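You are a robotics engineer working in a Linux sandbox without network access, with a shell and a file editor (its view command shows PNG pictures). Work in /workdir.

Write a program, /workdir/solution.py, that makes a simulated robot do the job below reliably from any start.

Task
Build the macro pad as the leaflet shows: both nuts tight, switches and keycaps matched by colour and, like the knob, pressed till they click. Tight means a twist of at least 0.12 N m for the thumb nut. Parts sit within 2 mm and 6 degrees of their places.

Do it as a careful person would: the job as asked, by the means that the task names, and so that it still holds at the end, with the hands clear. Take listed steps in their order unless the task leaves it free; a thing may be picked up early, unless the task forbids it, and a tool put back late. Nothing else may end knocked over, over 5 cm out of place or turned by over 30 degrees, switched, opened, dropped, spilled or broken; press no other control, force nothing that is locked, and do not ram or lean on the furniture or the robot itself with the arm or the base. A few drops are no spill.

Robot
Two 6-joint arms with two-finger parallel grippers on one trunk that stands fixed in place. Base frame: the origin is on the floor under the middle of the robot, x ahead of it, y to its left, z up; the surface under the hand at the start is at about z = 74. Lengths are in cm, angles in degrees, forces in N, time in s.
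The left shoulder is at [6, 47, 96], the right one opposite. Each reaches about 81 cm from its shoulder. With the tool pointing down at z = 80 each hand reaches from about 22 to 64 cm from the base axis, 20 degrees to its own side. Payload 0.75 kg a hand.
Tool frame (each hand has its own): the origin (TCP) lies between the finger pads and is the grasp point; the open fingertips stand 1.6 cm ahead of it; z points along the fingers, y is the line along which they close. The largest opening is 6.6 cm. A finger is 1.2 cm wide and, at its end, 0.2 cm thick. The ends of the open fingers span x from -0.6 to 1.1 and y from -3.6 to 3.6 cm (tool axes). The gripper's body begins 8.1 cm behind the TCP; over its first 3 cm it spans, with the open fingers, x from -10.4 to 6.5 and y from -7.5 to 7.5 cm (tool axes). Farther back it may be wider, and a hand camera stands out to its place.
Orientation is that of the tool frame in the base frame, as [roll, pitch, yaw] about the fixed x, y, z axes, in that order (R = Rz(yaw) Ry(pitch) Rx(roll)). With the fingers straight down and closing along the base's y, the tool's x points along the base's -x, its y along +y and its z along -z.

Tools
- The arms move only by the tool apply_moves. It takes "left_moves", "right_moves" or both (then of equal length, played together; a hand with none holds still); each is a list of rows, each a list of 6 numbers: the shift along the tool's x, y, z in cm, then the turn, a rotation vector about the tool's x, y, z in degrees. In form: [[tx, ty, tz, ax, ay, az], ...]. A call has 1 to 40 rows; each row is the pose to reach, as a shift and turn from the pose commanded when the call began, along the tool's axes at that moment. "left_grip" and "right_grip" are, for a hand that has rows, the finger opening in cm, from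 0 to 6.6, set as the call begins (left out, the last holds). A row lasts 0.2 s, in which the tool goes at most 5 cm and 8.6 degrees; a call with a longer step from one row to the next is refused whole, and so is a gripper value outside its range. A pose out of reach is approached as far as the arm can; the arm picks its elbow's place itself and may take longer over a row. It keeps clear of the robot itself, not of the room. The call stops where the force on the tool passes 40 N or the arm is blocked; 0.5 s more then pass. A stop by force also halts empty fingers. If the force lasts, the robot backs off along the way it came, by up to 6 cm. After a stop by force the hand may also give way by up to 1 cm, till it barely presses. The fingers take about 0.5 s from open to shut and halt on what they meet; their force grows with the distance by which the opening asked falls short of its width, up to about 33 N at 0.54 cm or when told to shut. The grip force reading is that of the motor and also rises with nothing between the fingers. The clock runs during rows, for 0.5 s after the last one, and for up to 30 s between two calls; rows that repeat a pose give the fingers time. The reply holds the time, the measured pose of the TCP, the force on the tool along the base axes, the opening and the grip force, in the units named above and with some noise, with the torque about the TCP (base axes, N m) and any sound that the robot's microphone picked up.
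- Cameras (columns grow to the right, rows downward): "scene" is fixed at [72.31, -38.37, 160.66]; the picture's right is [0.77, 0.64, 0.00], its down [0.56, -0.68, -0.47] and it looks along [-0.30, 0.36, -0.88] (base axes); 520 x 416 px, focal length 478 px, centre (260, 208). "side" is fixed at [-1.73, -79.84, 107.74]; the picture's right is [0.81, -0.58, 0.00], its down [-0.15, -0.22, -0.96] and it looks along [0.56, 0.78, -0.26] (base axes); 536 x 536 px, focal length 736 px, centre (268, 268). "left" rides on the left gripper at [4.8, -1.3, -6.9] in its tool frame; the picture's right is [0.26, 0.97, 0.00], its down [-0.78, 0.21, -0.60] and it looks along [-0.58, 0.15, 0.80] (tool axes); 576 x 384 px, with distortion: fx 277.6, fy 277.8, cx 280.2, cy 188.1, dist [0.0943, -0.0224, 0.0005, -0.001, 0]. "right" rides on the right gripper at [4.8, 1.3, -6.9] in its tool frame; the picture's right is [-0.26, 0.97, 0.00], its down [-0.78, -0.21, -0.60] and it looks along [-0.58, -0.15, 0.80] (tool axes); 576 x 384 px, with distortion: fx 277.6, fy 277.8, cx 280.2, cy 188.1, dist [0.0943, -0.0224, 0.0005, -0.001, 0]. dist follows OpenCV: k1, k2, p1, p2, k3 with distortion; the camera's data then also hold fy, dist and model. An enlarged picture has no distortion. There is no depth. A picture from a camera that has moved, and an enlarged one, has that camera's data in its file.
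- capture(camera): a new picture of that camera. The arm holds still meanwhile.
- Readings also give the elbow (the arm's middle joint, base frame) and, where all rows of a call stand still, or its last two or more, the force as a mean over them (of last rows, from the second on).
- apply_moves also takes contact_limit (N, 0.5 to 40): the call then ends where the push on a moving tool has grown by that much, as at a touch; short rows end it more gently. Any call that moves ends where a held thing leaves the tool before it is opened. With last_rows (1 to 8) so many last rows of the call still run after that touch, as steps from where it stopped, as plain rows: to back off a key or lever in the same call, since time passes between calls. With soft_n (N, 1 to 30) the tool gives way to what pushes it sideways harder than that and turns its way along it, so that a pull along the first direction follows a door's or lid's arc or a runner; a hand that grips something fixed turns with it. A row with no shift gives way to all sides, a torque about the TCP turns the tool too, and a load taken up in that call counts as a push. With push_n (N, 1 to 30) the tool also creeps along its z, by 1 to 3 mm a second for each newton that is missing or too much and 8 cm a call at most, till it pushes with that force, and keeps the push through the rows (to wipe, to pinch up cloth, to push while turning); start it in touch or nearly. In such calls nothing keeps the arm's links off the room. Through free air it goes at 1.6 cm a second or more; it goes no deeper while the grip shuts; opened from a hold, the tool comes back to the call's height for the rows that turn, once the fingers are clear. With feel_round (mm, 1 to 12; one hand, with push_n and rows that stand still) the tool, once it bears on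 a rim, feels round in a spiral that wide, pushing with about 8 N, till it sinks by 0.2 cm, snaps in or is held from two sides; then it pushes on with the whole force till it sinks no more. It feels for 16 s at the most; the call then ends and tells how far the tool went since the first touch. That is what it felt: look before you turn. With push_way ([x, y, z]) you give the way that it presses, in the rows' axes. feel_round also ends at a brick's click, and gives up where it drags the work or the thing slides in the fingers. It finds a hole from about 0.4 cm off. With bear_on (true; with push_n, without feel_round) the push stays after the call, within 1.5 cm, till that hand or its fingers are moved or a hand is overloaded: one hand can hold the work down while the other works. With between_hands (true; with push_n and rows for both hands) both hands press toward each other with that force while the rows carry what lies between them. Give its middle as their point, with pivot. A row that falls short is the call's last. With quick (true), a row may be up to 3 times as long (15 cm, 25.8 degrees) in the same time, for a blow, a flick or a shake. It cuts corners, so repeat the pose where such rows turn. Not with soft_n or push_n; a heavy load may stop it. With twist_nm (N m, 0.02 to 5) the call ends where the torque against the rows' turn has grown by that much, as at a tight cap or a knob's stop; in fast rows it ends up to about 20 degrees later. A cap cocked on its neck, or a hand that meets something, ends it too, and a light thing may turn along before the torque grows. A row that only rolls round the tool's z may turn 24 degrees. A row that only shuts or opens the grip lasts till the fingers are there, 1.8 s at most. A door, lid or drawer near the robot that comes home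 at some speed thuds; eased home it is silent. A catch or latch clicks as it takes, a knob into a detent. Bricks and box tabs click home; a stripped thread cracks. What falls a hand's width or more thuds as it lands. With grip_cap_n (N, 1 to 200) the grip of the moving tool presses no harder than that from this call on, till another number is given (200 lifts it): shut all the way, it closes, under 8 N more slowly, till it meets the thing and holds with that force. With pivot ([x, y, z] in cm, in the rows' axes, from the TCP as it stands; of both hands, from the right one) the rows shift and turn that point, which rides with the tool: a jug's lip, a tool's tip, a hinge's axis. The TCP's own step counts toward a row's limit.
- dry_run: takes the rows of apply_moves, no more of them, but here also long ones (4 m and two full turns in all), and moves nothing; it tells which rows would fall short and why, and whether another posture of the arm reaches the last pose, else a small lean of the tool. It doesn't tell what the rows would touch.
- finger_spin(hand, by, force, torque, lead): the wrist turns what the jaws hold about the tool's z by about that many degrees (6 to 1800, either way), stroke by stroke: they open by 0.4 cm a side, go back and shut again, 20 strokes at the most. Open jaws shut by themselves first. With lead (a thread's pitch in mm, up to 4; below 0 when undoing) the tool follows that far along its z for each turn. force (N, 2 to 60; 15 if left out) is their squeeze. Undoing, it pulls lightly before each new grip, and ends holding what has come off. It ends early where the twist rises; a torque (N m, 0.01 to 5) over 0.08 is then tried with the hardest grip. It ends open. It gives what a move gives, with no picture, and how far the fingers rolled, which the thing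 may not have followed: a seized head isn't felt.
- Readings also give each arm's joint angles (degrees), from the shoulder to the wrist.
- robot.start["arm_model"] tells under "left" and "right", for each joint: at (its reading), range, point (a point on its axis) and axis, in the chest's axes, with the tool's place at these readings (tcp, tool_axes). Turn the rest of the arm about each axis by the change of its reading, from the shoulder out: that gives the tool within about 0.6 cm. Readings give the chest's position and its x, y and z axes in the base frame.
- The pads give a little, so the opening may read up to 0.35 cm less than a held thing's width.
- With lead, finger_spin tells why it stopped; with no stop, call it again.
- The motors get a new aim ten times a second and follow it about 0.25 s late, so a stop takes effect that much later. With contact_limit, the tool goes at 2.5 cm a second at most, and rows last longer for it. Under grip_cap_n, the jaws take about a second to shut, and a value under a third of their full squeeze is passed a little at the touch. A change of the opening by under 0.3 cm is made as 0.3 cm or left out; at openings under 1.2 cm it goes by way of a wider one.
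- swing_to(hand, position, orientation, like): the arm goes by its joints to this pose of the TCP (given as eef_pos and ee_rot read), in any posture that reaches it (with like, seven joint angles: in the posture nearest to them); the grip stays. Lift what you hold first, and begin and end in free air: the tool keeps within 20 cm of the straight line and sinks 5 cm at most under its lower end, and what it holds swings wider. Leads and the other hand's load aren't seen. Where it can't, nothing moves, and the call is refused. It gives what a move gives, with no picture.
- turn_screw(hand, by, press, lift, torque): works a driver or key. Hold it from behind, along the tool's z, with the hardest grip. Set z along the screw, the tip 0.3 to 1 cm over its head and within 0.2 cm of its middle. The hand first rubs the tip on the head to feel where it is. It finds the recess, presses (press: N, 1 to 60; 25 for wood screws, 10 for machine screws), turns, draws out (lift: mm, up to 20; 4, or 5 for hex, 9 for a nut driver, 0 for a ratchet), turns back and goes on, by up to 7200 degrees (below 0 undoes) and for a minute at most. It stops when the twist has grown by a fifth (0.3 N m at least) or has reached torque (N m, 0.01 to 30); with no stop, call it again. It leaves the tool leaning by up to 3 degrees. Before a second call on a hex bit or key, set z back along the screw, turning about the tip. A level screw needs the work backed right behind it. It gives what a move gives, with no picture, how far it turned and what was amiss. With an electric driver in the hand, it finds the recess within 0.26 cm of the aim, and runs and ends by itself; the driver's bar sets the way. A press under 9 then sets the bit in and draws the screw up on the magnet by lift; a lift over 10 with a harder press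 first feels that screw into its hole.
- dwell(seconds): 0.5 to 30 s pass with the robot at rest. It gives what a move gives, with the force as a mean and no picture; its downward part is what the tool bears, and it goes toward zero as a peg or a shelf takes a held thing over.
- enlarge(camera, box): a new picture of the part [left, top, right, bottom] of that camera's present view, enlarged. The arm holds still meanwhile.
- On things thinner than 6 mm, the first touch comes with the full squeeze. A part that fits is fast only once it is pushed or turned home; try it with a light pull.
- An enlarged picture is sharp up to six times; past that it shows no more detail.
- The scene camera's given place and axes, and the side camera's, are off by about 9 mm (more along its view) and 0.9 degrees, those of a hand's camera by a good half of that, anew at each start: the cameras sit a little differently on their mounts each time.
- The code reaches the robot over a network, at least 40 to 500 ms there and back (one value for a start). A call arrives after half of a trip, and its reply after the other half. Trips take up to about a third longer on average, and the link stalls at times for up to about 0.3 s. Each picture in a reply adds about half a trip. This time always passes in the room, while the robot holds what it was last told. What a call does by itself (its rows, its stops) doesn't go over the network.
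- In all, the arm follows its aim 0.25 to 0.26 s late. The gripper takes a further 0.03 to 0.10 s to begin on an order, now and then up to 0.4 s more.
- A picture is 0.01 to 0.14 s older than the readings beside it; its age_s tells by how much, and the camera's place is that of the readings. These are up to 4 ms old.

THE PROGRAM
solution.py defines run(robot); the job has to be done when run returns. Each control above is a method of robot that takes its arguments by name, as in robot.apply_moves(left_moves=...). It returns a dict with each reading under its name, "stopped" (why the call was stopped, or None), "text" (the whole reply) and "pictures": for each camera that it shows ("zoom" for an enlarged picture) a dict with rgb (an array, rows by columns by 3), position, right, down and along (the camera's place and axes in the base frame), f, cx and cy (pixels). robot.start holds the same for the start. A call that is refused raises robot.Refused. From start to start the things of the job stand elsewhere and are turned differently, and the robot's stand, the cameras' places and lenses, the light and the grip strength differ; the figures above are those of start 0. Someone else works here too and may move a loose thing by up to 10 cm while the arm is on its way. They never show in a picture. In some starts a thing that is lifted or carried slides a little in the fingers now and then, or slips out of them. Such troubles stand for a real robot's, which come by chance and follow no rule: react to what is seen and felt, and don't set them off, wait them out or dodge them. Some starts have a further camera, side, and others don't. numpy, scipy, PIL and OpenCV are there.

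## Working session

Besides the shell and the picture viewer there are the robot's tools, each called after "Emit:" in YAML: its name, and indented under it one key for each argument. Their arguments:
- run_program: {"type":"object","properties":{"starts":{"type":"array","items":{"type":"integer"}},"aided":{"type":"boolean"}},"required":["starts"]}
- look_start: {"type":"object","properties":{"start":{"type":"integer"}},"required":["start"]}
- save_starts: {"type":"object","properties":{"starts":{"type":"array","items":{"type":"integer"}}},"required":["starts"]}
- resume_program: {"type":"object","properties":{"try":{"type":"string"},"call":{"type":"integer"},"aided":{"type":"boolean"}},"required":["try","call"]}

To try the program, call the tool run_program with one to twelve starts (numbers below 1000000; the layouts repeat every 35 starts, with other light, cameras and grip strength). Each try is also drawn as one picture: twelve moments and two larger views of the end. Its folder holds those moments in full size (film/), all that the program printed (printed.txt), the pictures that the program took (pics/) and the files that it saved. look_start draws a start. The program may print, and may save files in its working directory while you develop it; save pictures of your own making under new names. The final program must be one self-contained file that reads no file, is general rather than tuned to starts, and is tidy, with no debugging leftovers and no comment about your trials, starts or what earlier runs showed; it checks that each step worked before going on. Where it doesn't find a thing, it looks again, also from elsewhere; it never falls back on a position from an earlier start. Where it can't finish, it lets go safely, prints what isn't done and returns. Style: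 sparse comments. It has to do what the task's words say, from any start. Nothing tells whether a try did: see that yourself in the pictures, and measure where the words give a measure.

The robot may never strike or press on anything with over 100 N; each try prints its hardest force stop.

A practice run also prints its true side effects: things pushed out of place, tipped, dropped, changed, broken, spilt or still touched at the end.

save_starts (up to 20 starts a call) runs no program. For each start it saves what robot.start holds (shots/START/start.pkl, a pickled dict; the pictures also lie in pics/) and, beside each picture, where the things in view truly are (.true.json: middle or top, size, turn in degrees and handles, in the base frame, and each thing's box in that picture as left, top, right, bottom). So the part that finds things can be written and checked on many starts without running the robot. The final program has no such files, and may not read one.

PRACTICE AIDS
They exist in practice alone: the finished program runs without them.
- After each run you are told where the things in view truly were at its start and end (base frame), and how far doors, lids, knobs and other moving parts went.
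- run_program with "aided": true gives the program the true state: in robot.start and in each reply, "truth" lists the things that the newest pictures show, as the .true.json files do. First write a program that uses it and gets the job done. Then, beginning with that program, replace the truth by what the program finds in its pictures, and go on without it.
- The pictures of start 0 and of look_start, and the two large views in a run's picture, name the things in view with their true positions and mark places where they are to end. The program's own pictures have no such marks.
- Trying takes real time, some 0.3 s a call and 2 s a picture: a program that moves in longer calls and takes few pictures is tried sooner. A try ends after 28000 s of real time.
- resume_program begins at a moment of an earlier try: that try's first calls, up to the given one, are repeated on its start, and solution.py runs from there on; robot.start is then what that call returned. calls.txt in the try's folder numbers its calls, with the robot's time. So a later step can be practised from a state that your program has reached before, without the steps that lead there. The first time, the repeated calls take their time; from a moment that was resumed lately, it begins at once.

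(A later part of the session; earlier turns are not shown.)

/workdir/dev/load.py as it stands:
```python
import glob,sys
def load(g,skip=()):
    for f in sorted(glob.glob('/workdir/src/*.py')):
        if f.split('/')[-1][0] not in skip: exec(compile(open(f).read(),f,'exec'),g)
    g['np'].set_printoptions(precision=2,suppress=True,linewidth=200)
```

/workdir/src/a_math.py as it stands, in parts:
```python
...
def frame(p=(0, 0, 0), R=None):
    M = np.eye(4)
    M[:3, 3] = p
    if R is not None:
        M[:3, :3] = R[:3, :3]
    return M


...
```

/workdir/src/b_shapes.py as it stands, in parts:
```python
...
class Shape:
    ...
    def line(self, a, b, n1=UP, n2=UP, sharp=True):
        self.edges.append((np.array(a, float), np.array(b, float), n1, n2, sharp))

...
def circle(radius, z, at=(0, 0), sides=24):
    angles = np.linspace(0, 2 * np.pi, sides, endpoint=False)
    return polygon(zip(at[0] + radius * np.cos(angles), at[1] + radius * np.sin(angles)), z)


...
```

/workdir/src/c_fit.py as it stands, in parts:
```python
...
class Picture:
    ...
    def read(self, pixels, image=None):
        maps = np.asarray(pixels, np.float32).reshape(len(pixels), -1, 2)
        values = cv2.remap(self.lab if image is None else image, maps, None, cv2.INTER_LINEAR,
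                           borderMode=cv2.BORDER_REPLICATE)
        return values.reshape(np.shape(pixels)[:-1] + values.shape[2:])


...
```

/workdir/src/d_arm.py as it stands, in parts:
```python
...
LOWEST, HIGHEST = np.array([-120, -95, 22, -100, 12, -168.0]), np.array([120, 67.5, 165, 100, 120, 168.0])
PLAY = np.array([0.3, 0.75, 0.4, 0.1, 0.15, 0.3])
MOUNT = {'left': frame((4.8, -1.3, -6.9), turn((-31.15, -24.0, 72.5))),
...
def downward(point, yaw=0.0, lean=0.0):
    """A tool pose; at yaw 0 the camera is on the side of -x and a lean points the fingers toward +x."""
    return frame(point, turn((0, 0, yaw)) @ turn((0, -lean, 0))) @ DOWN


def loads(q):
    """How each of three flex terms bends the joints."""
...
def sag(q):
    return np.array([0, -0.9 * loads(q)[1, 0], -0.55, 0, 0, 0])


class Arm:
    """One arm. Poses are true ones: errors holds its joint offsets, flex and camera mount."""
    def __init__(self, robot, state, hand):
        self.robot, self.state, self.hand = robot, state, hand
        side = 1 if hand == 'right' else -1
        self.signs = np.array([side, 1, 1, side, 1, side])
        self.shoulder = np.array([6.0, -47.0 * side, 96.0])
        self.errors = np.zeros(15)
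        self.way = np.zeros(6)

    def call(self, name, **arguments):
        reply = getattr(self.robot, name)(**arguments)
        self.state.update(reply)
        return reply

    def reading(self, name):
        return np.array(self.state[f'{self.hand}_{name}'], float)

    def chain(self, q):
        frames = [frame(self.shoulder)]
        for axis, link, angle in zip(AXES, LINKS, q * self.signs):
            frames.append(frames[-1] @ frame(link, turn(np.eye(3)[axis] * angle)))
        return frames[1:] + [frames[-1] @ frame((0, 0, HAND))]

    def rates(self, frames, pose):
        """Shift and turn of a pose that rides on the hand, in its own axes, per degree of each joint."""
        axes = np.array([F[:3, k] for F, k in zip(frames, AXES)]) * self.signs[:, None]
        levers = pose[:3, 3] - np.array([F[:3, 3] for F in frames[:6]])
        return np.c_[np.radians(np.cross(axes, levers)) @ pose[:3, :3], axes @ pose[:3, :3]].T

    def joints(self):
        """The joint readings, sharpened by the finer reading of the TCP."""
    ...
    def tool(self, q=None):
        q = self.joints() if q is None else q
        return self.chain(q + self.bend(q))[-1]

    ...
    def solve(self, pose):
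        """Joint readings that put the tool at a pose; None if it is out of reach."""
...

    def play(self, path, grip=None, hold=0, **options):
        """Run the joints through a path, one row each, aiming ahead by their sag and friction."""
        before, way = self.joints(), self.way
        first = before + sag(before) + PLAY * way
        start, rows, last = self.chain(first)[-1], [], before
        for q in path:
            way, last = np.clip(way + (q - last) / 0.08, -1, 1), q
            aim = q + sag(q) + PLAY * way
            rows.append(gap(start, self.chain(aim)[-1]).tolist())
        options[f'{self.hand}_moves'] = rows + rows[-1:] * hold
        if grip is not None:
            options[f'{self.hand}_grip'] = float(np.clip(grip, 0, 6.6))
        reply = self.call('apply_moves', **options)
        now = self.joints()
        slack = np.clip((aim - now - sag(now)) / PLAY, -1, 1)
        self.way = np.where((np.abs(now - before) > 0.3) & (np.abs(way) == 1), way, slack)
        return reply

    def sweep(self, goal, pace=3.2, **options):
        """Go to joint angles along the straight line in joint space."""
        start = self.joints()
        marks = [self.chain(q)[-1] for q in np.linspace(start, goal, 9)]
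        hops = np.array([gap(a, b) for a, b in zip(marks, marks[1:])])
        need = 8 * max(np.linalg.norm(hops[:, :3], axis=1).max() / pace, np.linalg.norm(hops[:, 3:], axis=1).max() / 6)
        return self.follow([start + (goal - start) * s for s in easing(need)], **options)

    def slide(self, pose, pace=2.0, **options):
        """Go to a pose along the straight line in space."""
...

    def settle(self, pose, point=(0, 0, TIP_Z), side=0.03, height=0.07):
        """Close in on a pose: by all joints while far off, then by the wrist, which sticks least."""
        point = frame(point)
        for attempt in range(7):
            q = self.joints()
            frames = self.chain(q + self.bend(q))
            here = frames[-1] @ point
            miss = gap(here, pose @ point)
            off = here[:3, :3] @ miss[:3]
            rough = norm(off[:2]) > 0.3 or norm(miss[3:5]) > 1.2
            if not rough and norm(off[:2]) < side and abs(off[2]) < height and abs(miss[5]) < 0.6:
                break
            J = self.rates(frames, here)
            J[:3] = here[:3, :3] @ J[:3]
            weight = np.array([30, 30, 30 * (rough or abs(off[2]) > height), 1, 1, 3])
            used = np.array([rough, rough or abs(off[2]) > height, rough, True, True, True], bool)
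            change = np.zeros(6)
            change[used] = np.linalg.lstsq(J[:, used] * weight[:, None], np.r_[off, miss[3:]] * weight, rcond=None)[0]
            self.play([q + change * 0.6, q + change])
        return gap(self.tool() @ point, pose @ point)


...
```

```bash
cd /workdir && cat > solution.py <<'E'
import sys; sys.path.insert(0,'/workdir/dev')
from load import load; load(globals())
import pickle
def run(robot):
    state=dict(robot.start);L,R=Arm(robot,state,'left'),Arm(robot,state,'right')
    log=[]
    def rec(tag,a=None): log.append((tag,a,L.joints(),state['time'],L.reading('wrist_force'),L.reading('eef_pos')))
    R.sweep(R.solve(downward((25,-42,100))))
    P=downward((32,8,85),-50)
    L.sweep(L.solve(P));rec('arr')
    for k in range(8): L.call('dwell',seconds=0.5);rec('dwell')
    for k in range(8): L.call('apply_moves',left_moves=[[0]*6]);rec('zero')
    for k in range(3): L.call('dwell',seconds=10);rec('dwell10')
    aim=L.joints()+sag(L.joints())+PLAY*L.way
    def nudge(d,tag):
        nonlocal aim
        L.call('apply_moves',left_moves=[gap(L.chain(aim)[-1],L.chain(aim+d)[-1]).tolist()]);aim=aim+d;rec(tag,aim.copy())
    nudge(-PLAY*L.way,'centre')
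    for k in range(8): L.call('dwell',seconds=0.5);rec('dwell')
    for k in range(8): L.call('apply_moves',left_moves=[[0]*6]);rec('zero')
    for s in (1,-1,-1,1):
        for k in range(8): nudge(np.array([0,0,0,0.1,0.1,0.15])*s,'wrist')
    for s in (1,-1,-1,1):
        for k in range(10): nudge(np.array([0.1,0.15,0.12,0,0,0])*s,'big')
    pickle.dump(log,open('log.pkl','wb'))
E
```

```text
(no output)
```

Emit:
run_program:
  starts: [3]

```text
start 3: the program ran to its end; ended at 167 s after 110 calls; force stops 0; side effects: none; picture: runs/012_start3/film.png
truly, at the start (base frame, cm): macro pad case middle [53.6, 16.0, 75.6], turned -85.0 degrees; circuit board middle [41.7, 43.9, 76.2], turned -85.0 degrees; switch plate middle [50.5, 38.7, 75.5], turned -78.0 degrees; thumb nut middle [39.5, 7.7, 74.5], turned 111.0 degrees; thumb nut middle [47.1, 5.1, 74.5], turned -47.0 degrees; pad switch middle [42.1, -6.2, 74.8], turned 56.0 degrees; pad switch middle [38.8, 1.1, 74.8], turned -158.0 degrees; pad switch middle [33.7, -0.8, 74.8], turned -27.0 degrees; pad switch middle [37.3, -20.4, 74.8], turned -96.0 degrees; pad switch middle [38.1, 12.7, 74.8], turned -51.0 degrees; pad switch middle [51.1, -9.7, 74.8], turned -108.0 degrees; pad switch middle [46.8, -8.6, 74.8], turned -51.0 degrees; pad keycap middle [43.7, 12.0, 74.6], turned -73.0 degrees; pad keycap middle [48.0, -3.6, 74.6], turned -90.0 degrees; pad keycap middle [54.1, -1.4, 74.6], turned -5.0 degrees; pad keycap middle [45.3, -13.4, 74.6], turned -162.0 degrees
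truly, at the end (base frame, cm): macro pad case middle [53.6, 16.0, 75.6], turned -85.0 degrees; circuit board middle [41.7, 43.9, 76.2], turned -85.0 degrees; switch plate middle [50.5, 38.7, 75.5], turned -78.0 degrees; thumb nut middle [39.5, 7.7, 74.5], turned 111.0 degrees; thumb nut middle [47.1, 5.1, 74.5], turned -47.0 degrees; pad switch middle [42.1, -6.2, 74.8], turned 56.0 degrees; pad switch middle [38.8, 1.1, 74.8], turned -158.0 degrees; pad switch middle [33.7, -0.8, 74.8], turned -27.0 degrees; pad switch middle [37.3, -20.4, 74.8], turned -96.0 degrees; pad switch middle [38.1, 12.7, 74.8], turned -51.0 degrees; pad switch middle [51.1, -9.7, 74.8], turned -108.0 degrees; pad switch middle [46.8, -8.6, 74.8], turned -51.0 degrees; pad keycap middle [43.7, 12.0, 74.6], turned -73.0 degrees; pad keycap middle [48.0, -3.6, 74.6], turned -90.0 degrees; pad keycap middle [54.1, -1.4, 74.6], turned -5.0 degrees; pad keycap middle [45.3, -13.4, 74.6], turned -162.0 degrees
```

```bash
cd /workdir && cat > /tmp/p.py <<'E'
import pickle,numpy as np,glob,cv2
log=pickle.load(open(sorted(glob.glob('runs/*_start3'))[-1]+'/log.pkl','rb'))
q=np.array([l[2] for l in log]);q0=q[0];a=[];last=None
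for l in log:
    if l[1] is not None:last=l[1]
    a.append(last if last is not None else q0*np.nan)
a=np.array(a)
im=np.full((6*140,1100,3),255,np.uint8)
for j in range(6):
    for g in (-1,-.5,0,.5,1): cv2.line(im,(0,int(70+140*j-g*45)),(1100,int(70+140*j-g*45)),(220,220,220))
    off=np.nanmean(a[:,j]-q[:,j])
    for v,c in((q[:,j]-q0[j],(255,0,0)),(a[:,j]-q0[j]-off,(0,0,255))):
        for k in range(len(v)):
            if np.isfinite(v[k]):cv2.circle(im,(10+9*k,int(70+140*j-v[k]*45)),2,c,-1)
for k,l in enumerate(log):
    if k==0 or l[0]!=log[k-1][0]: cv2.line(im,(6+9*k,0),(6+9*k,900),(0,180,0));cv2.putText(im,l[0],(8+9*k,12+12*(k%2)),0,.4,(0,0,0))
cv2.imwrite('view/m1.png',im)
print(np.diff([l[3] for l in log]).round(1)[:30])
E
python3 /tmp/p.py
```

```text
[ 1.6  1.4  1.5  1.4  1.5  1.5  1.4  1.5  1.2  1.1  1.1  1.2  1.1  1.1
  1.2  1.1 11.  11.  10.9  1.1  1.5  1.4  1.5  1.4  1.5  1.4  1.4  1.5
  1.1  1.1]
```

View /workdir/view/m1.png

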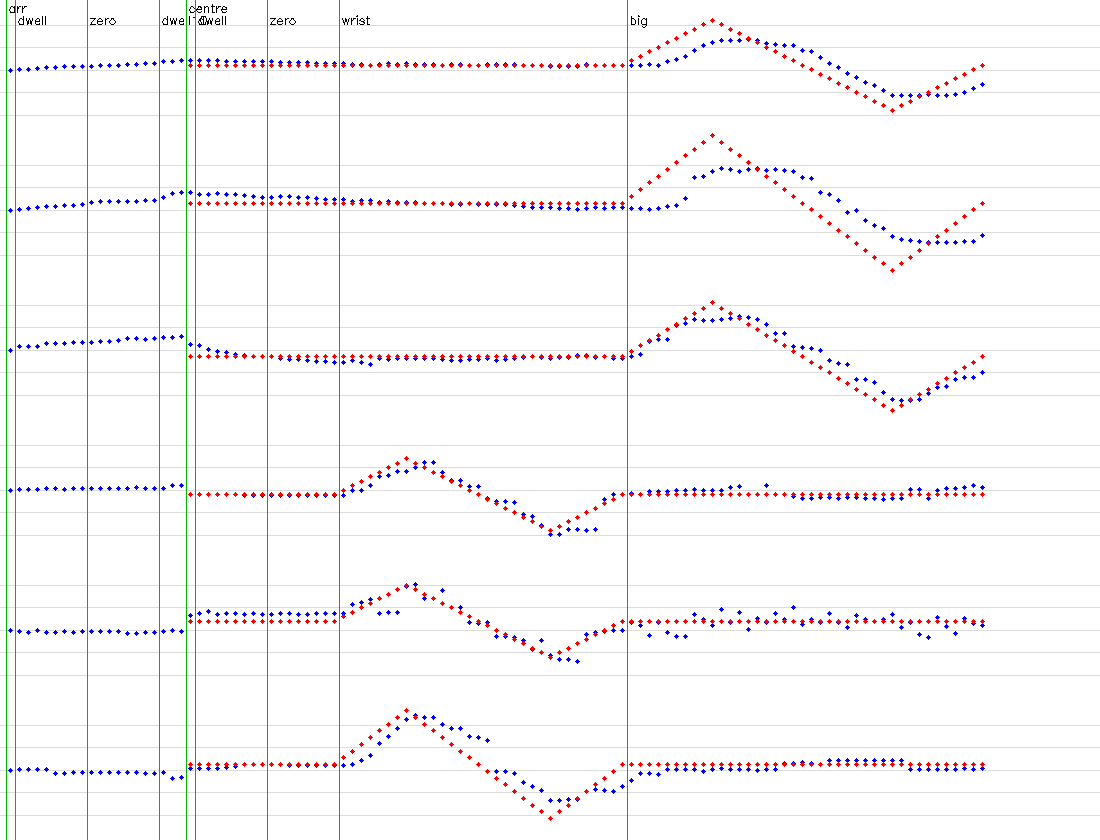

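```bash
cd /workdir && python3 - <<'E'
import pickle,numpy as np,glob
np.set_printoptions(precision=2,suppress=True,linewidth=200,formatter={'float':lambda x:f'{x:5.2f}'})
log=pickle.load(open('runs/012_start3/log.pkl','rb'))
q0=log[36][2];a0=log[20][1];p0=log[36][5]
for l in log[36:100]:
    print(l[0],(l[1] if l[1] is not None else a0)-a0,l[2]-q0,l[5]-p0,l[4])
E
```

```text
zero [ 0.00  0.00  0.00  0.00  0.00  0.00] [ 0.00  0.00  0.00  0.00  0.00  0.00] [ 0.00  0.00  0.00] [ 1.00  0.50 -1.30]
wrist [ 0.00  0.00  0.00  0.10  0.10  0.15] [-0.00 -0.01 -0.00  0.00  0.01  0.00] [ 0.00  0.00  0.01] [ 0.00  0.20 -0.40]
wrist [ 0.00  0.00  0.00  0.20  0.20  0.30] [-0.02 -0.04  0.02  0.12  0.20  0.01] [-0.06  0.05  0.02] [ 0.30  0.60 -0.90]
wrist [ 0.00  0.00  0.00  0.30  0.30  0.45] [-0.02 -0.03 -0.01  0.12  0.24  0.11] [-0.06  0.05  0.03] [-0.50  0.20 -0.60]
wrist [ 0.00  0.00  0.00  0.40  0.40  0.60] [-0.03 -0.02 -0.05  0.23  0.32  0.23] [-0.08  0.04  0.04] [-0.50 -0.60 -0.50]
wrist [ 0.00  0.00  0.00  0.50  0.50  0.75] [-0.01 -0.07  0.07  0.42  0.00  0.50] [-0.12 -0.04  0.02] [ 0.60 -1.70 -0.40]
wrist [ 0.00  0.00  0.00  0.60  0.60  0.90] [ 0.00 -0.06  0.06  0.45  0.03  0.65] [-0.14 -0.05  0.02] [ 2.10 -2.00 -1.70]
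wrist [ 0.00  0.00  0.00  0.70  0.70  1.05] [-0.01 -0.07  0.07  0.54  0.03  0.82] [-0.16 -0.05  0.02] [ 1.60 -1.80 -1.00]
wrist [ 0.00  0.00  0.00  0.80  0.80  1.20] [ 0.01 -0.07  0.08  0.53  0.60  1.03] [-0.28  0.11  0.02] [-0.20 -0.70  0.00]
wrist [ 0.00  0.00  0.00  0.70  0.70  1.05] [-0.01 -0.08  0.08  0.63  0.64  1.10] [-0.30  0.11  0.03] [-0.60  1.40 -0.60]
wrist [ 0.00  0.00  0.00  0.60  0.60  0.90] [-0.03 -0.09  0.08  0.74  0.34  1.07] [-0.26  0.01  0.04] [ 1.30 -2.40 -0.40]
wrist [ 0.00  0.00  0.00  0.50  0.50  0.75] [-0.03 -0.09  0.08  0.74  0.34  1.07] [-0.26  0.01  0.04] [ 1.50 -1.20 -0.10]
wrist [ 0.00  0.00  0.00  0.40  0.40  0.60] [-0.04 -0.09  0.06  0.51  0.52  0.92] [-0.22  0.10  0.05] [-1.50  2.80 -1.50]
wrist [ 0.00  0.00  0.00  0.30  0.30  0.45] [-0.01 -0.11  0.04  0.33  0.13  0.82] [-0.11 -0.01  0.07] [ 1.60 -2.00 -1.10]
wrist [ 0.00  0.00  0.00  0.20  0.20  0.30] [-0.01 -0.11  0.04  0.33  0.13  0.82] [-0.11 -0.01  0.07] [ 0.60 -1.00 -0.60]
wrist [ 0.00  0.00  0.00  0.10  0.10  0.15] [-0.03 -0.10  0.05  0.21 -0.21  0.64] [ 0.00 -0.07  0.06] [ 1.80 -1.60 -0.10]
wrist [ 0.00  0.00  0.00  0.00  0.00  0.00] [-0.04 -0.11  0.06  0.20 -0.22  0.63] [ 0.01 -0.07  0.06] [ 2.10 -2.20 -0.40]
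wrist [ 0.00  0.00  0.00 -0.10 -0.10 -0.15] [-0.02 -0.12  0.08 -0.05 -0.21  0.55] [ 0.05 -0.02  0.06] [ 0.10  0.20  0.20]
wrist [ 0.00  0.00  0.00 -0.20 -0.20 -0.30] [-0.02 -0.11  0.04 -0.12 -0.51 -0.13] [ 0.14 -0.12  0.07] [ 0.80 -2.00 -0.10]
wrist [ 0.00  0.00  0.00 -0.30 -0.30 -0.45] [-0.03 -0.12  0.05 -0.12 -0.51 -0.14] [ 0.14 -0.11  0.07] [ 1.10 -1.80 -0.70]
wrist [ 0.00  0.00  0.00 -0.40 -0.40 -0.60] [-0.02 -0.14  0.08 -0.14 -0.54 -0.18] [ 0.14 -0.11  0.07] [ 1.80 -1.50 -0.30]
wrist [ 0.00  0.00  0.00 -0.50 -0.50 -0.75] [-0.03 -0.17  0.10 -0.40 -0.61 -0.37] [ 0.23 -0.07  0.09] [ 1.00 -0.40 -0.80]
wrist [ 0.00  0.00  0.00 -0.60 -0.60 -0.90] [-0.03 -0.18  0.12 -0.46 -0.80 -0.46] [ 0.27 -0.11  0.09] [ 1.80 -1.90  0.20]
wrist [ 0.00  0.00  0.00 -0.70 -0.70 -1.05] [-0.03 -0.18  0.11 -0.66 -0.59 -0.56] [ 0.29 -0.02  0.10] [-1.10  1.50 -0.80]
wrist [ 0.00  0.00  0.00 -0.80 -0.80 -1.20] [-0.05 -0.19  0.08 -0.85 -0.94 -0.77] [ 0.43 -0.09  0.12] [-0.30  0.60 -0.40]
wrist [ 0.00  0.00  0.00 -0.70 -0.70 -1.05] [-0.05 -0.20  0.10 -0.86 -1.02 -0.77] [ 0.44 -0.11  0.12] [ 2.40 -1.20 -0.30]
wrist [ 0.00  0.00  0.00 -0.60 -0.60 -0.90] [-0.06 -0.20  0.10 -0.75 -1.02 -0.76] [ 0.42 -0.12  0.12] [ 1.60 -2.50 -1.20]
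wrist [ 0.00  0.00  0.00 -0.50 -0.50 -0.75] [-0.07 -0.22  0.14 -0.75 -1.06 -0.76] [ 0.42 -0.11  0.12] [ 1.30 -2.10 -0.20]
wrist [ 0.00  0.00  0.00 -0.40 -0.40 -0.60] [-0.02 -0.20  0.14 -0.77 -0.48 -0.58] [ 0.28  0.04  0.10] [-1.60  2.60 -0.90]
wrist [ 0.00  0.00  0.00 -0.30 -0.30 -0.45] [-0.03 -0.19  0.10 -0.75 -0.42 -0.54] [ 0.28  0.04  0.11] [-0.80  1.30 -0.10]
wrist [ 0.00  0.00  0.00 -0.20 -0.20 -0.30] [-0.04 -0.20  0.11 -0.07 -0.40 -0.56] [ 0.11 -0.06  0.11] [-0.60 -0.20 -1.20]
wrist [ 0.00  0.00  0.00 -0.10 -0.10 -0.15] [-0.04 -0.18  0.07  0.02 -0.38 -0.58] [ 0.09 -0.08  0.11] [-0.70 -0.50 -0.50]
wrist [ 0.00  0.00  0.00 -0.00  0.00  0.00] [-0.04 -0.18  0.08  0.03 -0.37 -0.47] [ 0.08 -0.08  0.11] [ 1.10 -2.30  0.60]
big [ 0.10  0.15  0.12 -0.00  0.00  0.00] [-0.05 -0.20  0.12  0.05 -0.20 -0.34] [ 0.04 -0.02  0.11] [ 0.50 -0.60  0.00]
big [ 0.20  0.30  0.24 -0.00  0.00  0.00] [-0.04 -0.20  0.17  0.04 -0.26 -0.18] [ 0.03 -0.01  0.09] [ 2.90 -2.40  0.80]
big [ 0.30  0.45  0.36 -0.00  0.00  0.00] [-0.03 -0.22  0.46  0.09 -0.49 -0.18] [-0.04  0.05 -0.03] [ 0.90 -0.40  0.00]
big [ 0.40  0.60  0.48 -0.00  0.00  0.00] [-0.04 -0.20  0.50  0.10 -0.21 -0.20] [-0.10  0.16 -0.07] [-0.10  0.80  1.10]
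big [ 0.50  0.75  0.60 -0.00  0.00  0.00] [ 0.06 -0.17  0.51  0.09 -0.42 -0.09] [-0.13  0.06 -0.10] [ 1.20  0.80  1.70]
big [ 0.60  0.90  0.72 -0.00  0.00  0.00] [ 0.10 -0.14  0.80  0.13 -0.50 -0.08] [-0.25  0.16 -0.26] [ 1.10 -0.30  1.50]
big [ 0.70  1.05  0.84 -0.00  0.00  0.00] [ 0.17  0.02  0.86  0.12 -0.51 -0.09] [-0.33  0.19 -0.41] [ 0.20 -0.40  1.90]
big [ 0.80  1.20  0.96 -0.00  0.00  0.00] [ 0.28  0.48  0.94  0.13 -0.01 -0.09] [-0.59  0.40 -0.82] [-2.30  3.40 -0.70]
big [ 0.90  1.35  1.08 -0.00  0.00  0.00] [ 0.40  0.50  0.93  0.11 -0.13 -0.13] [-0.64  0.31 -0.84] [ 0.30  0.60  0.80]
big [ 1.00  1.50  1.20 -0.00  0.00  0.00] [ 0.48  0.61  0.92  0.13 -0.27 -0.09] [-0.68  0.25 -0.92] [ 0.10  0.00  1.70]
big [ 0.90  1.35  1.08 -0.00  0.00  0.00] [ 0.51  0.69  0.95  0.11  0.09 -0.07] [-0.78  0.37 -0.99] [-1.00  2.50  0.70]
big [ 0.80  1.20  0.96 -0.00  0.00  0.00] [ 0.52  0.66  0.97  0.20 -0.20 -0.09] [-0.76  0.28 -0.98] [ 1.10 -0.60  0.20]
big [ 0.70  1.05  0.84 -0.00  0.00  0.00] [ 0.51  0.62  1.00  0.20  0.03 -0.09] [-0.81  0.36 -0.96] [-1.10  1.10 -0.40]
big [ 0.60  0.90  0.72 -0.00  0.00  0.00] [ 0.53  0.66  0.98  0.03 -0.36 -0.09] [-0.70  0.26 -0.99] [ 0.70 -1.80 -0.10]
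big [ 0.50  0.75  0.60 -0.00  0.00  0.00] [ 0.51  0.68  0.94  0.03 -0.11 -0.10] [-0.72  0.32 -0.98] [-1.40  2.10 -0.40]
big [ 0.40  0.60  0.48 -0.00  0.00  0.00] [ 0.44  0.64  0.84  0.23 -0.19 -0.08] [-0.67  0.24 -0.91] [ 0.00 -0.50 -0.50]
big [ 0.30  0.45  0.36 -0.00  0.00  0.00] [ 0.43  0.66  0.64  0.03  0.00 -0.09] [-0.59  0.23 -0.83] [-2.00  1.20 -2.20]
big [ 0.20  0.30  0.24 -0.00  0.00  0.00] [ 0.40  0.64  0.63  0.03 -0.12  0.04] [-0.54  0.20 -0.81] [-0.50  1.40 -2.10]
big [ 0.10  0.15  0.12 -0.00  0.00  0.00] [ 0.40  0.63  0.35 -0.02  0.13  0.05] [-0.48  0.14 -0.67] [-0.60  1.10 -1.80]
big [ 0.00  0.00  0.00 -0.00  0.00  0.00] [ 0.29  0.48  0.33 -0.05 -0.25  0.06] [-0.30  0.05 -0.55] [ 2.10 -2.70 -2.60]
big [-0.10 -0.15 -0.12 -0.00  0.00  0.00] [ 0.28  0.46  0.30 -0.05 -0.14  0.05] [-0.30  0.07 -0.52] [ 0.40 -1.80 -2.30]
big [-0.20 -0.30 -0.24 -0.00  0.00  0.00] [ 0.14  0.15  0.25 -0.05 -0.19  0.03] [-0.14  0.04 -0.24] [ 1.30 -2.50 -1.40]
big [-0.30 -0.45 -0.36 -0.00  0.00  0.00] [ 0.01  0.11  0.04 -0.04 -0.01  0.11] [-0.02  0.04 -0.11] [-1.20  0.70 -2.40]
big [-0.40 -0.60 -0.48 -0.00  0.00  0.00] [-0.09 -0.03 -0.04 -0.06 -0.20  0.12] [ 0.13 -0.03  0.04] [ 0.60 -1.10 -2.20]
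big [-0.50 -0.75 -0.60 -0.00  0.00  0.00] [-0.21 -0.29 -0.06 -0.04 -0.31  0.11] [ 0.26 -0.06  0.26] [ 0.50 -1.30 -2.20]
big [-0.60 -0.90 -0.72 -0.00  0.00  0.00] [-0.32 -0.25 -0.39 -0.05 -0.04  0.10] [ 0.39 -0.09  0.38] [ 0.30  0.00 -3.40]
big [-0.70 -1.05 -0.84 -0.00  0.00  0.00] [-0.41 -0.46 -0.39 -0.06 -0.13  0.11] [ 0.50 -0.10  0.56] [ 1.00 -1.00 -2.40]
big [-0.80 -1.20 -0.96 -0.00  0.00  0.00] [-0.49 -0.59 -0.46 -0.06 -0.17  0.12] [ 0.59 -0.13  0.70] [-0.20 -0.60 -1.90]
big [-0.90 -1.35 -1.08 -0.00  0.00  0.00] [-0.59 -0.65 -0.68 -0.08 -0.13  0.12] [ 0.74 -0.19  0.85] [ 0.30 -0.10 -2.70]
big [-1.00 -1.50 -1.20 -0.00  0.00  0.00] [-0.71 -0.82 -0.84 -0.05 -0.01  0.11] [ 0.86 -0.20  1.07] [ 0.80  0.00 -2.10]
big [-0.90 -1.35 -1.08 -0.00  0.00  0.00] [-0.71 -0.89 -0.85 -0.07 -0.31  0.11] [ 0.93 -0.30  1.14] [ 3.20 -2.70 -1.60]
```

```bash
cd /workdir && python3 - <<'E'
import sys; sys.path.insert(0,'/workdir/dev')
from load import load; load(globals())
import pickle
LOWEST[:]=-999;HIGHEST[:]=999
for run in ('007_start5','007_start15','007_start32'):
  log=pickle.load(open(f'runs/{run}/log.pkl','rb'))
  for h in('left','right'):
    X=[];Y=[];Q=[]
    for n,k,r in log:
        if n=='swing_to':cmd=k
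        if n!='enlarge' or k['camera']!=h:continue
        a=Arm(None,r,h);q=a.joints();aim=a.solve(frame(cmd['position'],Rotation.from_euler('xyz',cmd['orientation'],True).as_matrix()))
        if aim is None or np.abs(aim-q).max()>4:continue
        fr=a.chain(q);R=fr[-1][:3,:3];J=a.rates(fr,fr[-1])
        tau=np.degrees(J[:3].T@(R.T@a.reading('wrist_force'))/100)+J[3:].T@(R.T@a.reading('ft_torque'))
        X.append(tau);Y.append(aim-q);Q.append(q)
    X=np.array(X);Y=np.array(Y);out=[]
    for j in range(6):
        G=np.array([[1,loads(q)[1,0]] for q in Q]) if j==1 else np.ones((len(Q),1))
        A=np.c_[X[:,j],G];s=np.linalg.lstsq(A,Y[:,j],rcond=None)[0];out.append(f'{s} {Y[:,j].std():.2f}>{(Y[:,j]-A@s).std():.2f}')
    print(run[4:],h[0],len(X),' | '.join(out))
E
```

```text
start5 l 26 [-0.52  0.01] 0.22>0.17 | [ 0.3  -1.49  0.24] 0.57>0.54 | [-0.25 -0.42] 0.46>0.17 | [0.09 0.07] 0.18>0.18 | [ 0.07 -0.11] 0.23>0.21 | [-5.48 -0.03] 0.39>0.27
start5 r 26 [-0.29  0.01] 0.18>0.15 | [ 0.24 -3.64  1.73] 0.67>0.58 | [-0.26 -0.47] 0.53>0.27 | [0.13 0.06] 0.14>0.14 | [ 0.1  -0.17] 0.27>0.24 | [-6.02  0.1 ] 0.45>0.23
start15 l 26 [-0.49 -0.04] 0.22>0.18 | [-0.18 -2.21  0.97] 0.60>0.57 | [-0.24 -0.54] 0.42>0.23 | [0.33 0.07] 0.23>0.22 | [0.02 0.02] 0.20>0.20 | [-4.84 -0.04] 0.36>0.29
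start15 r 24 [-0.39 -0.03] 0.27>0.25 | [ 0.04 -4.65  2.6 ] 0.67>0.58 | [-0.29 -0.53] 0.55>0.24 | [-0.12 -0.01] 0.22>0.22 | [ 0.09 -0.15] 0.26>0.23 | [-4.05  0.01] 0.36>0.24
start32 l 26 [-0.11  0.02] 0.16>0.16 | [-0.29 -2.46  1.07] 0.60>0.55 | [-0.23 -0.47] 0.36>0.22 | [0.43 0.04] 0.12>0.11 | [-0.   -0.06] 0.24>0.24 | [-5.66  0.06] 0.32>0.16
start32 r 25 [-0.28  0.03] 0.25>0.23 | [ 0.11 -5.19  2.98] 0.67>0.51 | [-0.25 -0.49] 0.43>0.21 | [ 0.22 -0.01] 0.22>0.22 | [ 0.11 -0.09] 0.23>0.19 | [-5.63 -0.  ] 0.41>0.27
```

```bash
cd /workdir
python3 - <<'E'
s=open('/workdir/src/d_arm.py').read()
a=s.index("    def play(self");b=s.index("    def sweep(")
s=s[:a]+'''    def play(self, path, grip=None, hold=0, **options):
        """Run the joints through a path, one row each, aiming ahead by their sag and friction."""
        before = last = self.joints()
        start, rows, way = self.chain(before + sag(before) + self.lag)[-1], [], np.zeros(6)
        for q in path:
            way, last = np.clip(way + (q - last) / 0.12, -1, 1), q
            aim = q + sag(q) + PLAY * way
            rows.append(gap(start, self.chain(aim)[-1]).tolist())
        options[f'{self.hand}_moves'] = rows + rows[-1:] * hold
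        if grip is not None:
            options[f'{self.hand}_grip'] = float(np.clip(grip, 0, 6.6))
        reply = self.call('apply_moves', **options)
        now = self.joints()
        lag = aim - now - sag(now)
        due = np.where(np.abs(now - before) > 0.5, PLAY * way, np.clip(lag, -PLAY, PLAY))
        self.lag = due if reply['stopped'] else due + np.clip(0.6 * (lag - due), -0.25, 0.25)
        return reply

'''+s[b:]
s=s.replace("self.way = np.zeros(6)","self.lag = np.zeros(6)").replace("PLAY = np.array([0.3, 0.75, 0.4, 0.1, 0.15, 0.3])","PLAY = np.array([0.28, 0.68, 0.3, 0.05, 0.03, 0.25])")
s=s.replace("side=0.03, height=0.07","side=0.05, height=0.08").replace("range(7)","range(5)")
open('/workdir/src/d_arm.py','w').write(s)
E
cat > solution.py <<'E'
import sys; sys.path.insert(0,'/workdir/dev')
from load import load; load(globals())
import pickle
def run(robot):
    state=dict(robot.start);L,R=Arm(robot,state,'left'),Arm(robot,state,'right')
    rng=np.random.default_rng(1);log=[]
    orig=Arm.play
    def play(s,path,**k):
        b=s.joints();w=s.lag.copy();r=orig(s,path,**k);log.append((tag,b,w,np.array(path),s.joints(),r['stopped']));return r
    Arm.play=play
    tag='park';E=[]
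    R.sweep(R.solve(downward((25,-42,100))))
    for k in range(20):
        p=np.array([rng.uniform(26,34),rng.uniform(-3,12),rng.uniform(84,85)]);yaw=rng.uniform(-120,20)
        P=downward(p,yaw);H=downward(p+[0,0,3],yaw)
        tag='sweep';L.sweep(L.solve(H));e0=gap(L.tool(),H)
        tag='slide';L.slide(P,pace=1.0);e1=gap(L.tool(),P);n=len(log)
        tag='settle';e2=L.settle(P);n=len(log)-n
        Q=P@frame((0,0,0.4));tag='down';L.slide(Q,pace=0.2);e3=gap(L.tool(),Q)
        E.append(np.r_[e0[:3],e1[:3],e2,n,e3[:3]])
    E=np.array(E);print(np.sqrt((E**2).mean(0)),'\n',E.mean(0),'\n',np.abs(E).max(0))
    pickle.dump(log,open('log.pkl','wb'))
E
```

```text
(no output)
```

Emit:
run_program:
  starts: [3,40]

```text
start 3: the program ran to its end; ended at 226 s after 109 calls; force stops 0; side effects: none; picture: runs/013_start3/film.png
truly, at the start (base frame, cm): macro pad case middle [53.6, 16.0, 75.6], turned -85.0 degrees; circuit board middle [41.7, 43.9, 76.2], turned -85.0 degrees; switch plate middle [50.5, 38.7, 75.5], turned -78.0 degrees; thumb nut middle [39.5, 7.7, 74.5], turned 111.0 degrees; thumb nut middle [47.1, 5.1, 74.5], turned -47.0 degrees; pad switch middle [42.1, -6.2, 74.8], turned 56.0 degrees; pad switch middle [38.8, 1.1, 74.8], turned -158.0 degrees; pad switch middle [33.7, -0.8, 74.8], turned -27.0 degrees; pad switch middle [37.3, -20.4, 74.8], turned -96.0 degrees; pad switch middle [38.1, 12.7, 74.8], turned -51.0 degrees; pad switch middle [51.1, -9.7, 74.8], turned -108.0 degrees; pad switch middle [46.8, -8.6, 74.8], turned -51.0 degrees; pad keycap middle [43.7, 12.0, 74.6], turned -73.0 degrees; pad keycap middle [48.0, -3.6, 74.6], turned -90.0 degrees; pad keycap middle [54.1, -1.4, 74.6], turned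 -5.0 degrees; pad keycap middle [45.3, -13.4, 74.6], turned -162.0 degrees
truly, at the end (base frame, cm): macro pad case middle [53.6, 16.0, 75.6], turned -85.0 degrees; circuit board middle [41.7, 43.9, 76.2], turned -85.0 degrees; switch plate middle [50.5, 38.7, 75.5], turned -78.0 degrees; thumb nut middle [39.5, 7.7, 74.5], turned 111.0 degrees; thumb nut middle [47.1, 5.1, 74.5], turned -47.0 degrees; pad switch middle [42.1, -6.2, 74.8], turned 56.0 degrees; pad switch middle [38.8, 1.1, 74.8], turned -158.0 degrees; pad switch middle [33.7, -0.8, 74.8], turned -27.0 degrees; pad switch middle [37.3, -20.4, 74.8], turned -96.0 degrees; pad switch middle [38.1, 12.7, 74.8], turned -51.0 degrees; pad switch middle [51.1, -9.7, 74.8], turned -108.0 degrees; pad switch middle [46.8, -8.6, 74.8], turned -51.0 degrees; pad keycap middle [43.7, 12.0, 74.6], turned -73.0 degrees; pad keycap middle [48.0, -3.6, 74.6], turned -90.0 degrees; pad keycap middle [54.1, -1.4, 74.6], turned -5.0 degrees; pad keycap middle [45.3, -13.4, 74.6], turned -162.0 degrees
[0.1  0.08 0.1  0.06 0.07 0.12 0.03 0.03 0.05 0.18 0.15 0.16 3.19 0.05 0.06 0.1 ] 
 [-0.02  0.   -0.05  0.03  0.02  0.07  0.01 -0.01 -0.02  0.06 -0.01  0.04  2.4  -0.01 -0.    0.01] 
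 [0.18 0.16 0.24 0.12 0.15 0.31 0.06 0.05 0.09 0.38 0.39 0.36 5.   0.1  0.14 0.22]

start 40: the program ran to its end; ended at 214 s after 118 calls; force stops 0; side effects: none; picture: runs/013_start40/film.png
truly, at the start (base frame, cm): macro pad case middle [44.4, 3.0, 75.6], turned -99.0 degrees; circuit board middle [34.0, 9.4, 75.3], turned -108.0 degrees; switch plate middle [47.7, 29.0, 75.5], turned -77.0 degrees; thumb nut middle [44.3, 14.6, 74.5], turned 47.0 degrees; thumb nut middle [38.6, -8.3, 74.5], turned -85.0 degrees; pad switch middle [26.6, -2.2, 74.8], turned 75.0 degrees; pad switch middle [31.6, -9.3, 74.8], turned -97.0 degrees; pad switch middle [29.0, -14.6, 74.8], turned -56.0 degrees; pad switch middle [41.2, -16.8, 74.8], turned 26.0 degrees; pad switch middle [30.8, -3.6, 74.8], turned 57.0 degrees; pad switch middle [54.7, -8.7, 74.8], turned -115.0 degrees; pad switch middle [35.6, -17.0, 74.8], turned -95.0 degrees; pad keycap middle [36.7, -4.1, 74.6], turned -4.0 degrees; pad keycap middle [47.0, -8.7, 74.6], turned -103.0 degrees; pad keycap middle [41.5, -23.3, 74.6], turned -75.0 degrees; pad keycap middle [48.9, -22.3, 74.6], turned 11.0 degrees
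truly, at the end (base frame, cm): macro pad case middle [44.4, 3.0, 75.6], turned -99.0 degrees; circuit board middle [34.0, 9.4, 75.3], turned -108.0 degrees; switch plate middle [47.7, 29.0, 75.5], turned -77.0 degrees; thumb nut middle [44.3, 14.6, 74.5], turned 47.0 degrees; thumb nut middle [38.6, -8.3, 74.5], turned -85.0 degrees; pad switch middle [26.6, -2.2, 74.8], turned 75.0 degrees; pad switch middle [31.6, -9.3, 74.8], turned -97.0 degrees; pad switch middle [29.0, -14.6, 74.8], turned -56.0 degrees; pad switch middle [41.2, -16.8, 74.8], turned 26.0 degrees; pad switch middle [30.8, -3.6, 74.8], turned 57.0 degrees; pad switch middle [54.7, -8.7, 74.8], turned -115.0 degrees; pad switch middle [35.6, -17.0, 74.8], turned -95.0 degrees; pad keycap middle [36.7, -4.1, 74.6], turned -4.0 degrees; pad keycap middle [47.0, -8.7, 74.6], turned -103.0 degrees; pad keycap middle [41.5, -23.3, 74.6], turned -75.0 degrees; pad keycap middle [48.9, -22.3, 74.6], turned 11.0 degrees
[0.11 0.09 0.13 0.12 0.08 0.13 0.04 0.05 0.05 0.24 0.2  0.11 3.25 0.07 0.08 0.08] 
 [-0.04  0.01 -0.07  0.04  0.    0.08  0.01 -0.01  0.01 -0.03 -0.06 -0.02  2.85 -0.   -0.02 -0.01] 
 [0.19 0.23 0.26 0.27 0.17 0.36 0.11 0.15 0.09 0.52 0.37 0.32 5.   0.17 0.21 0.15]
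```

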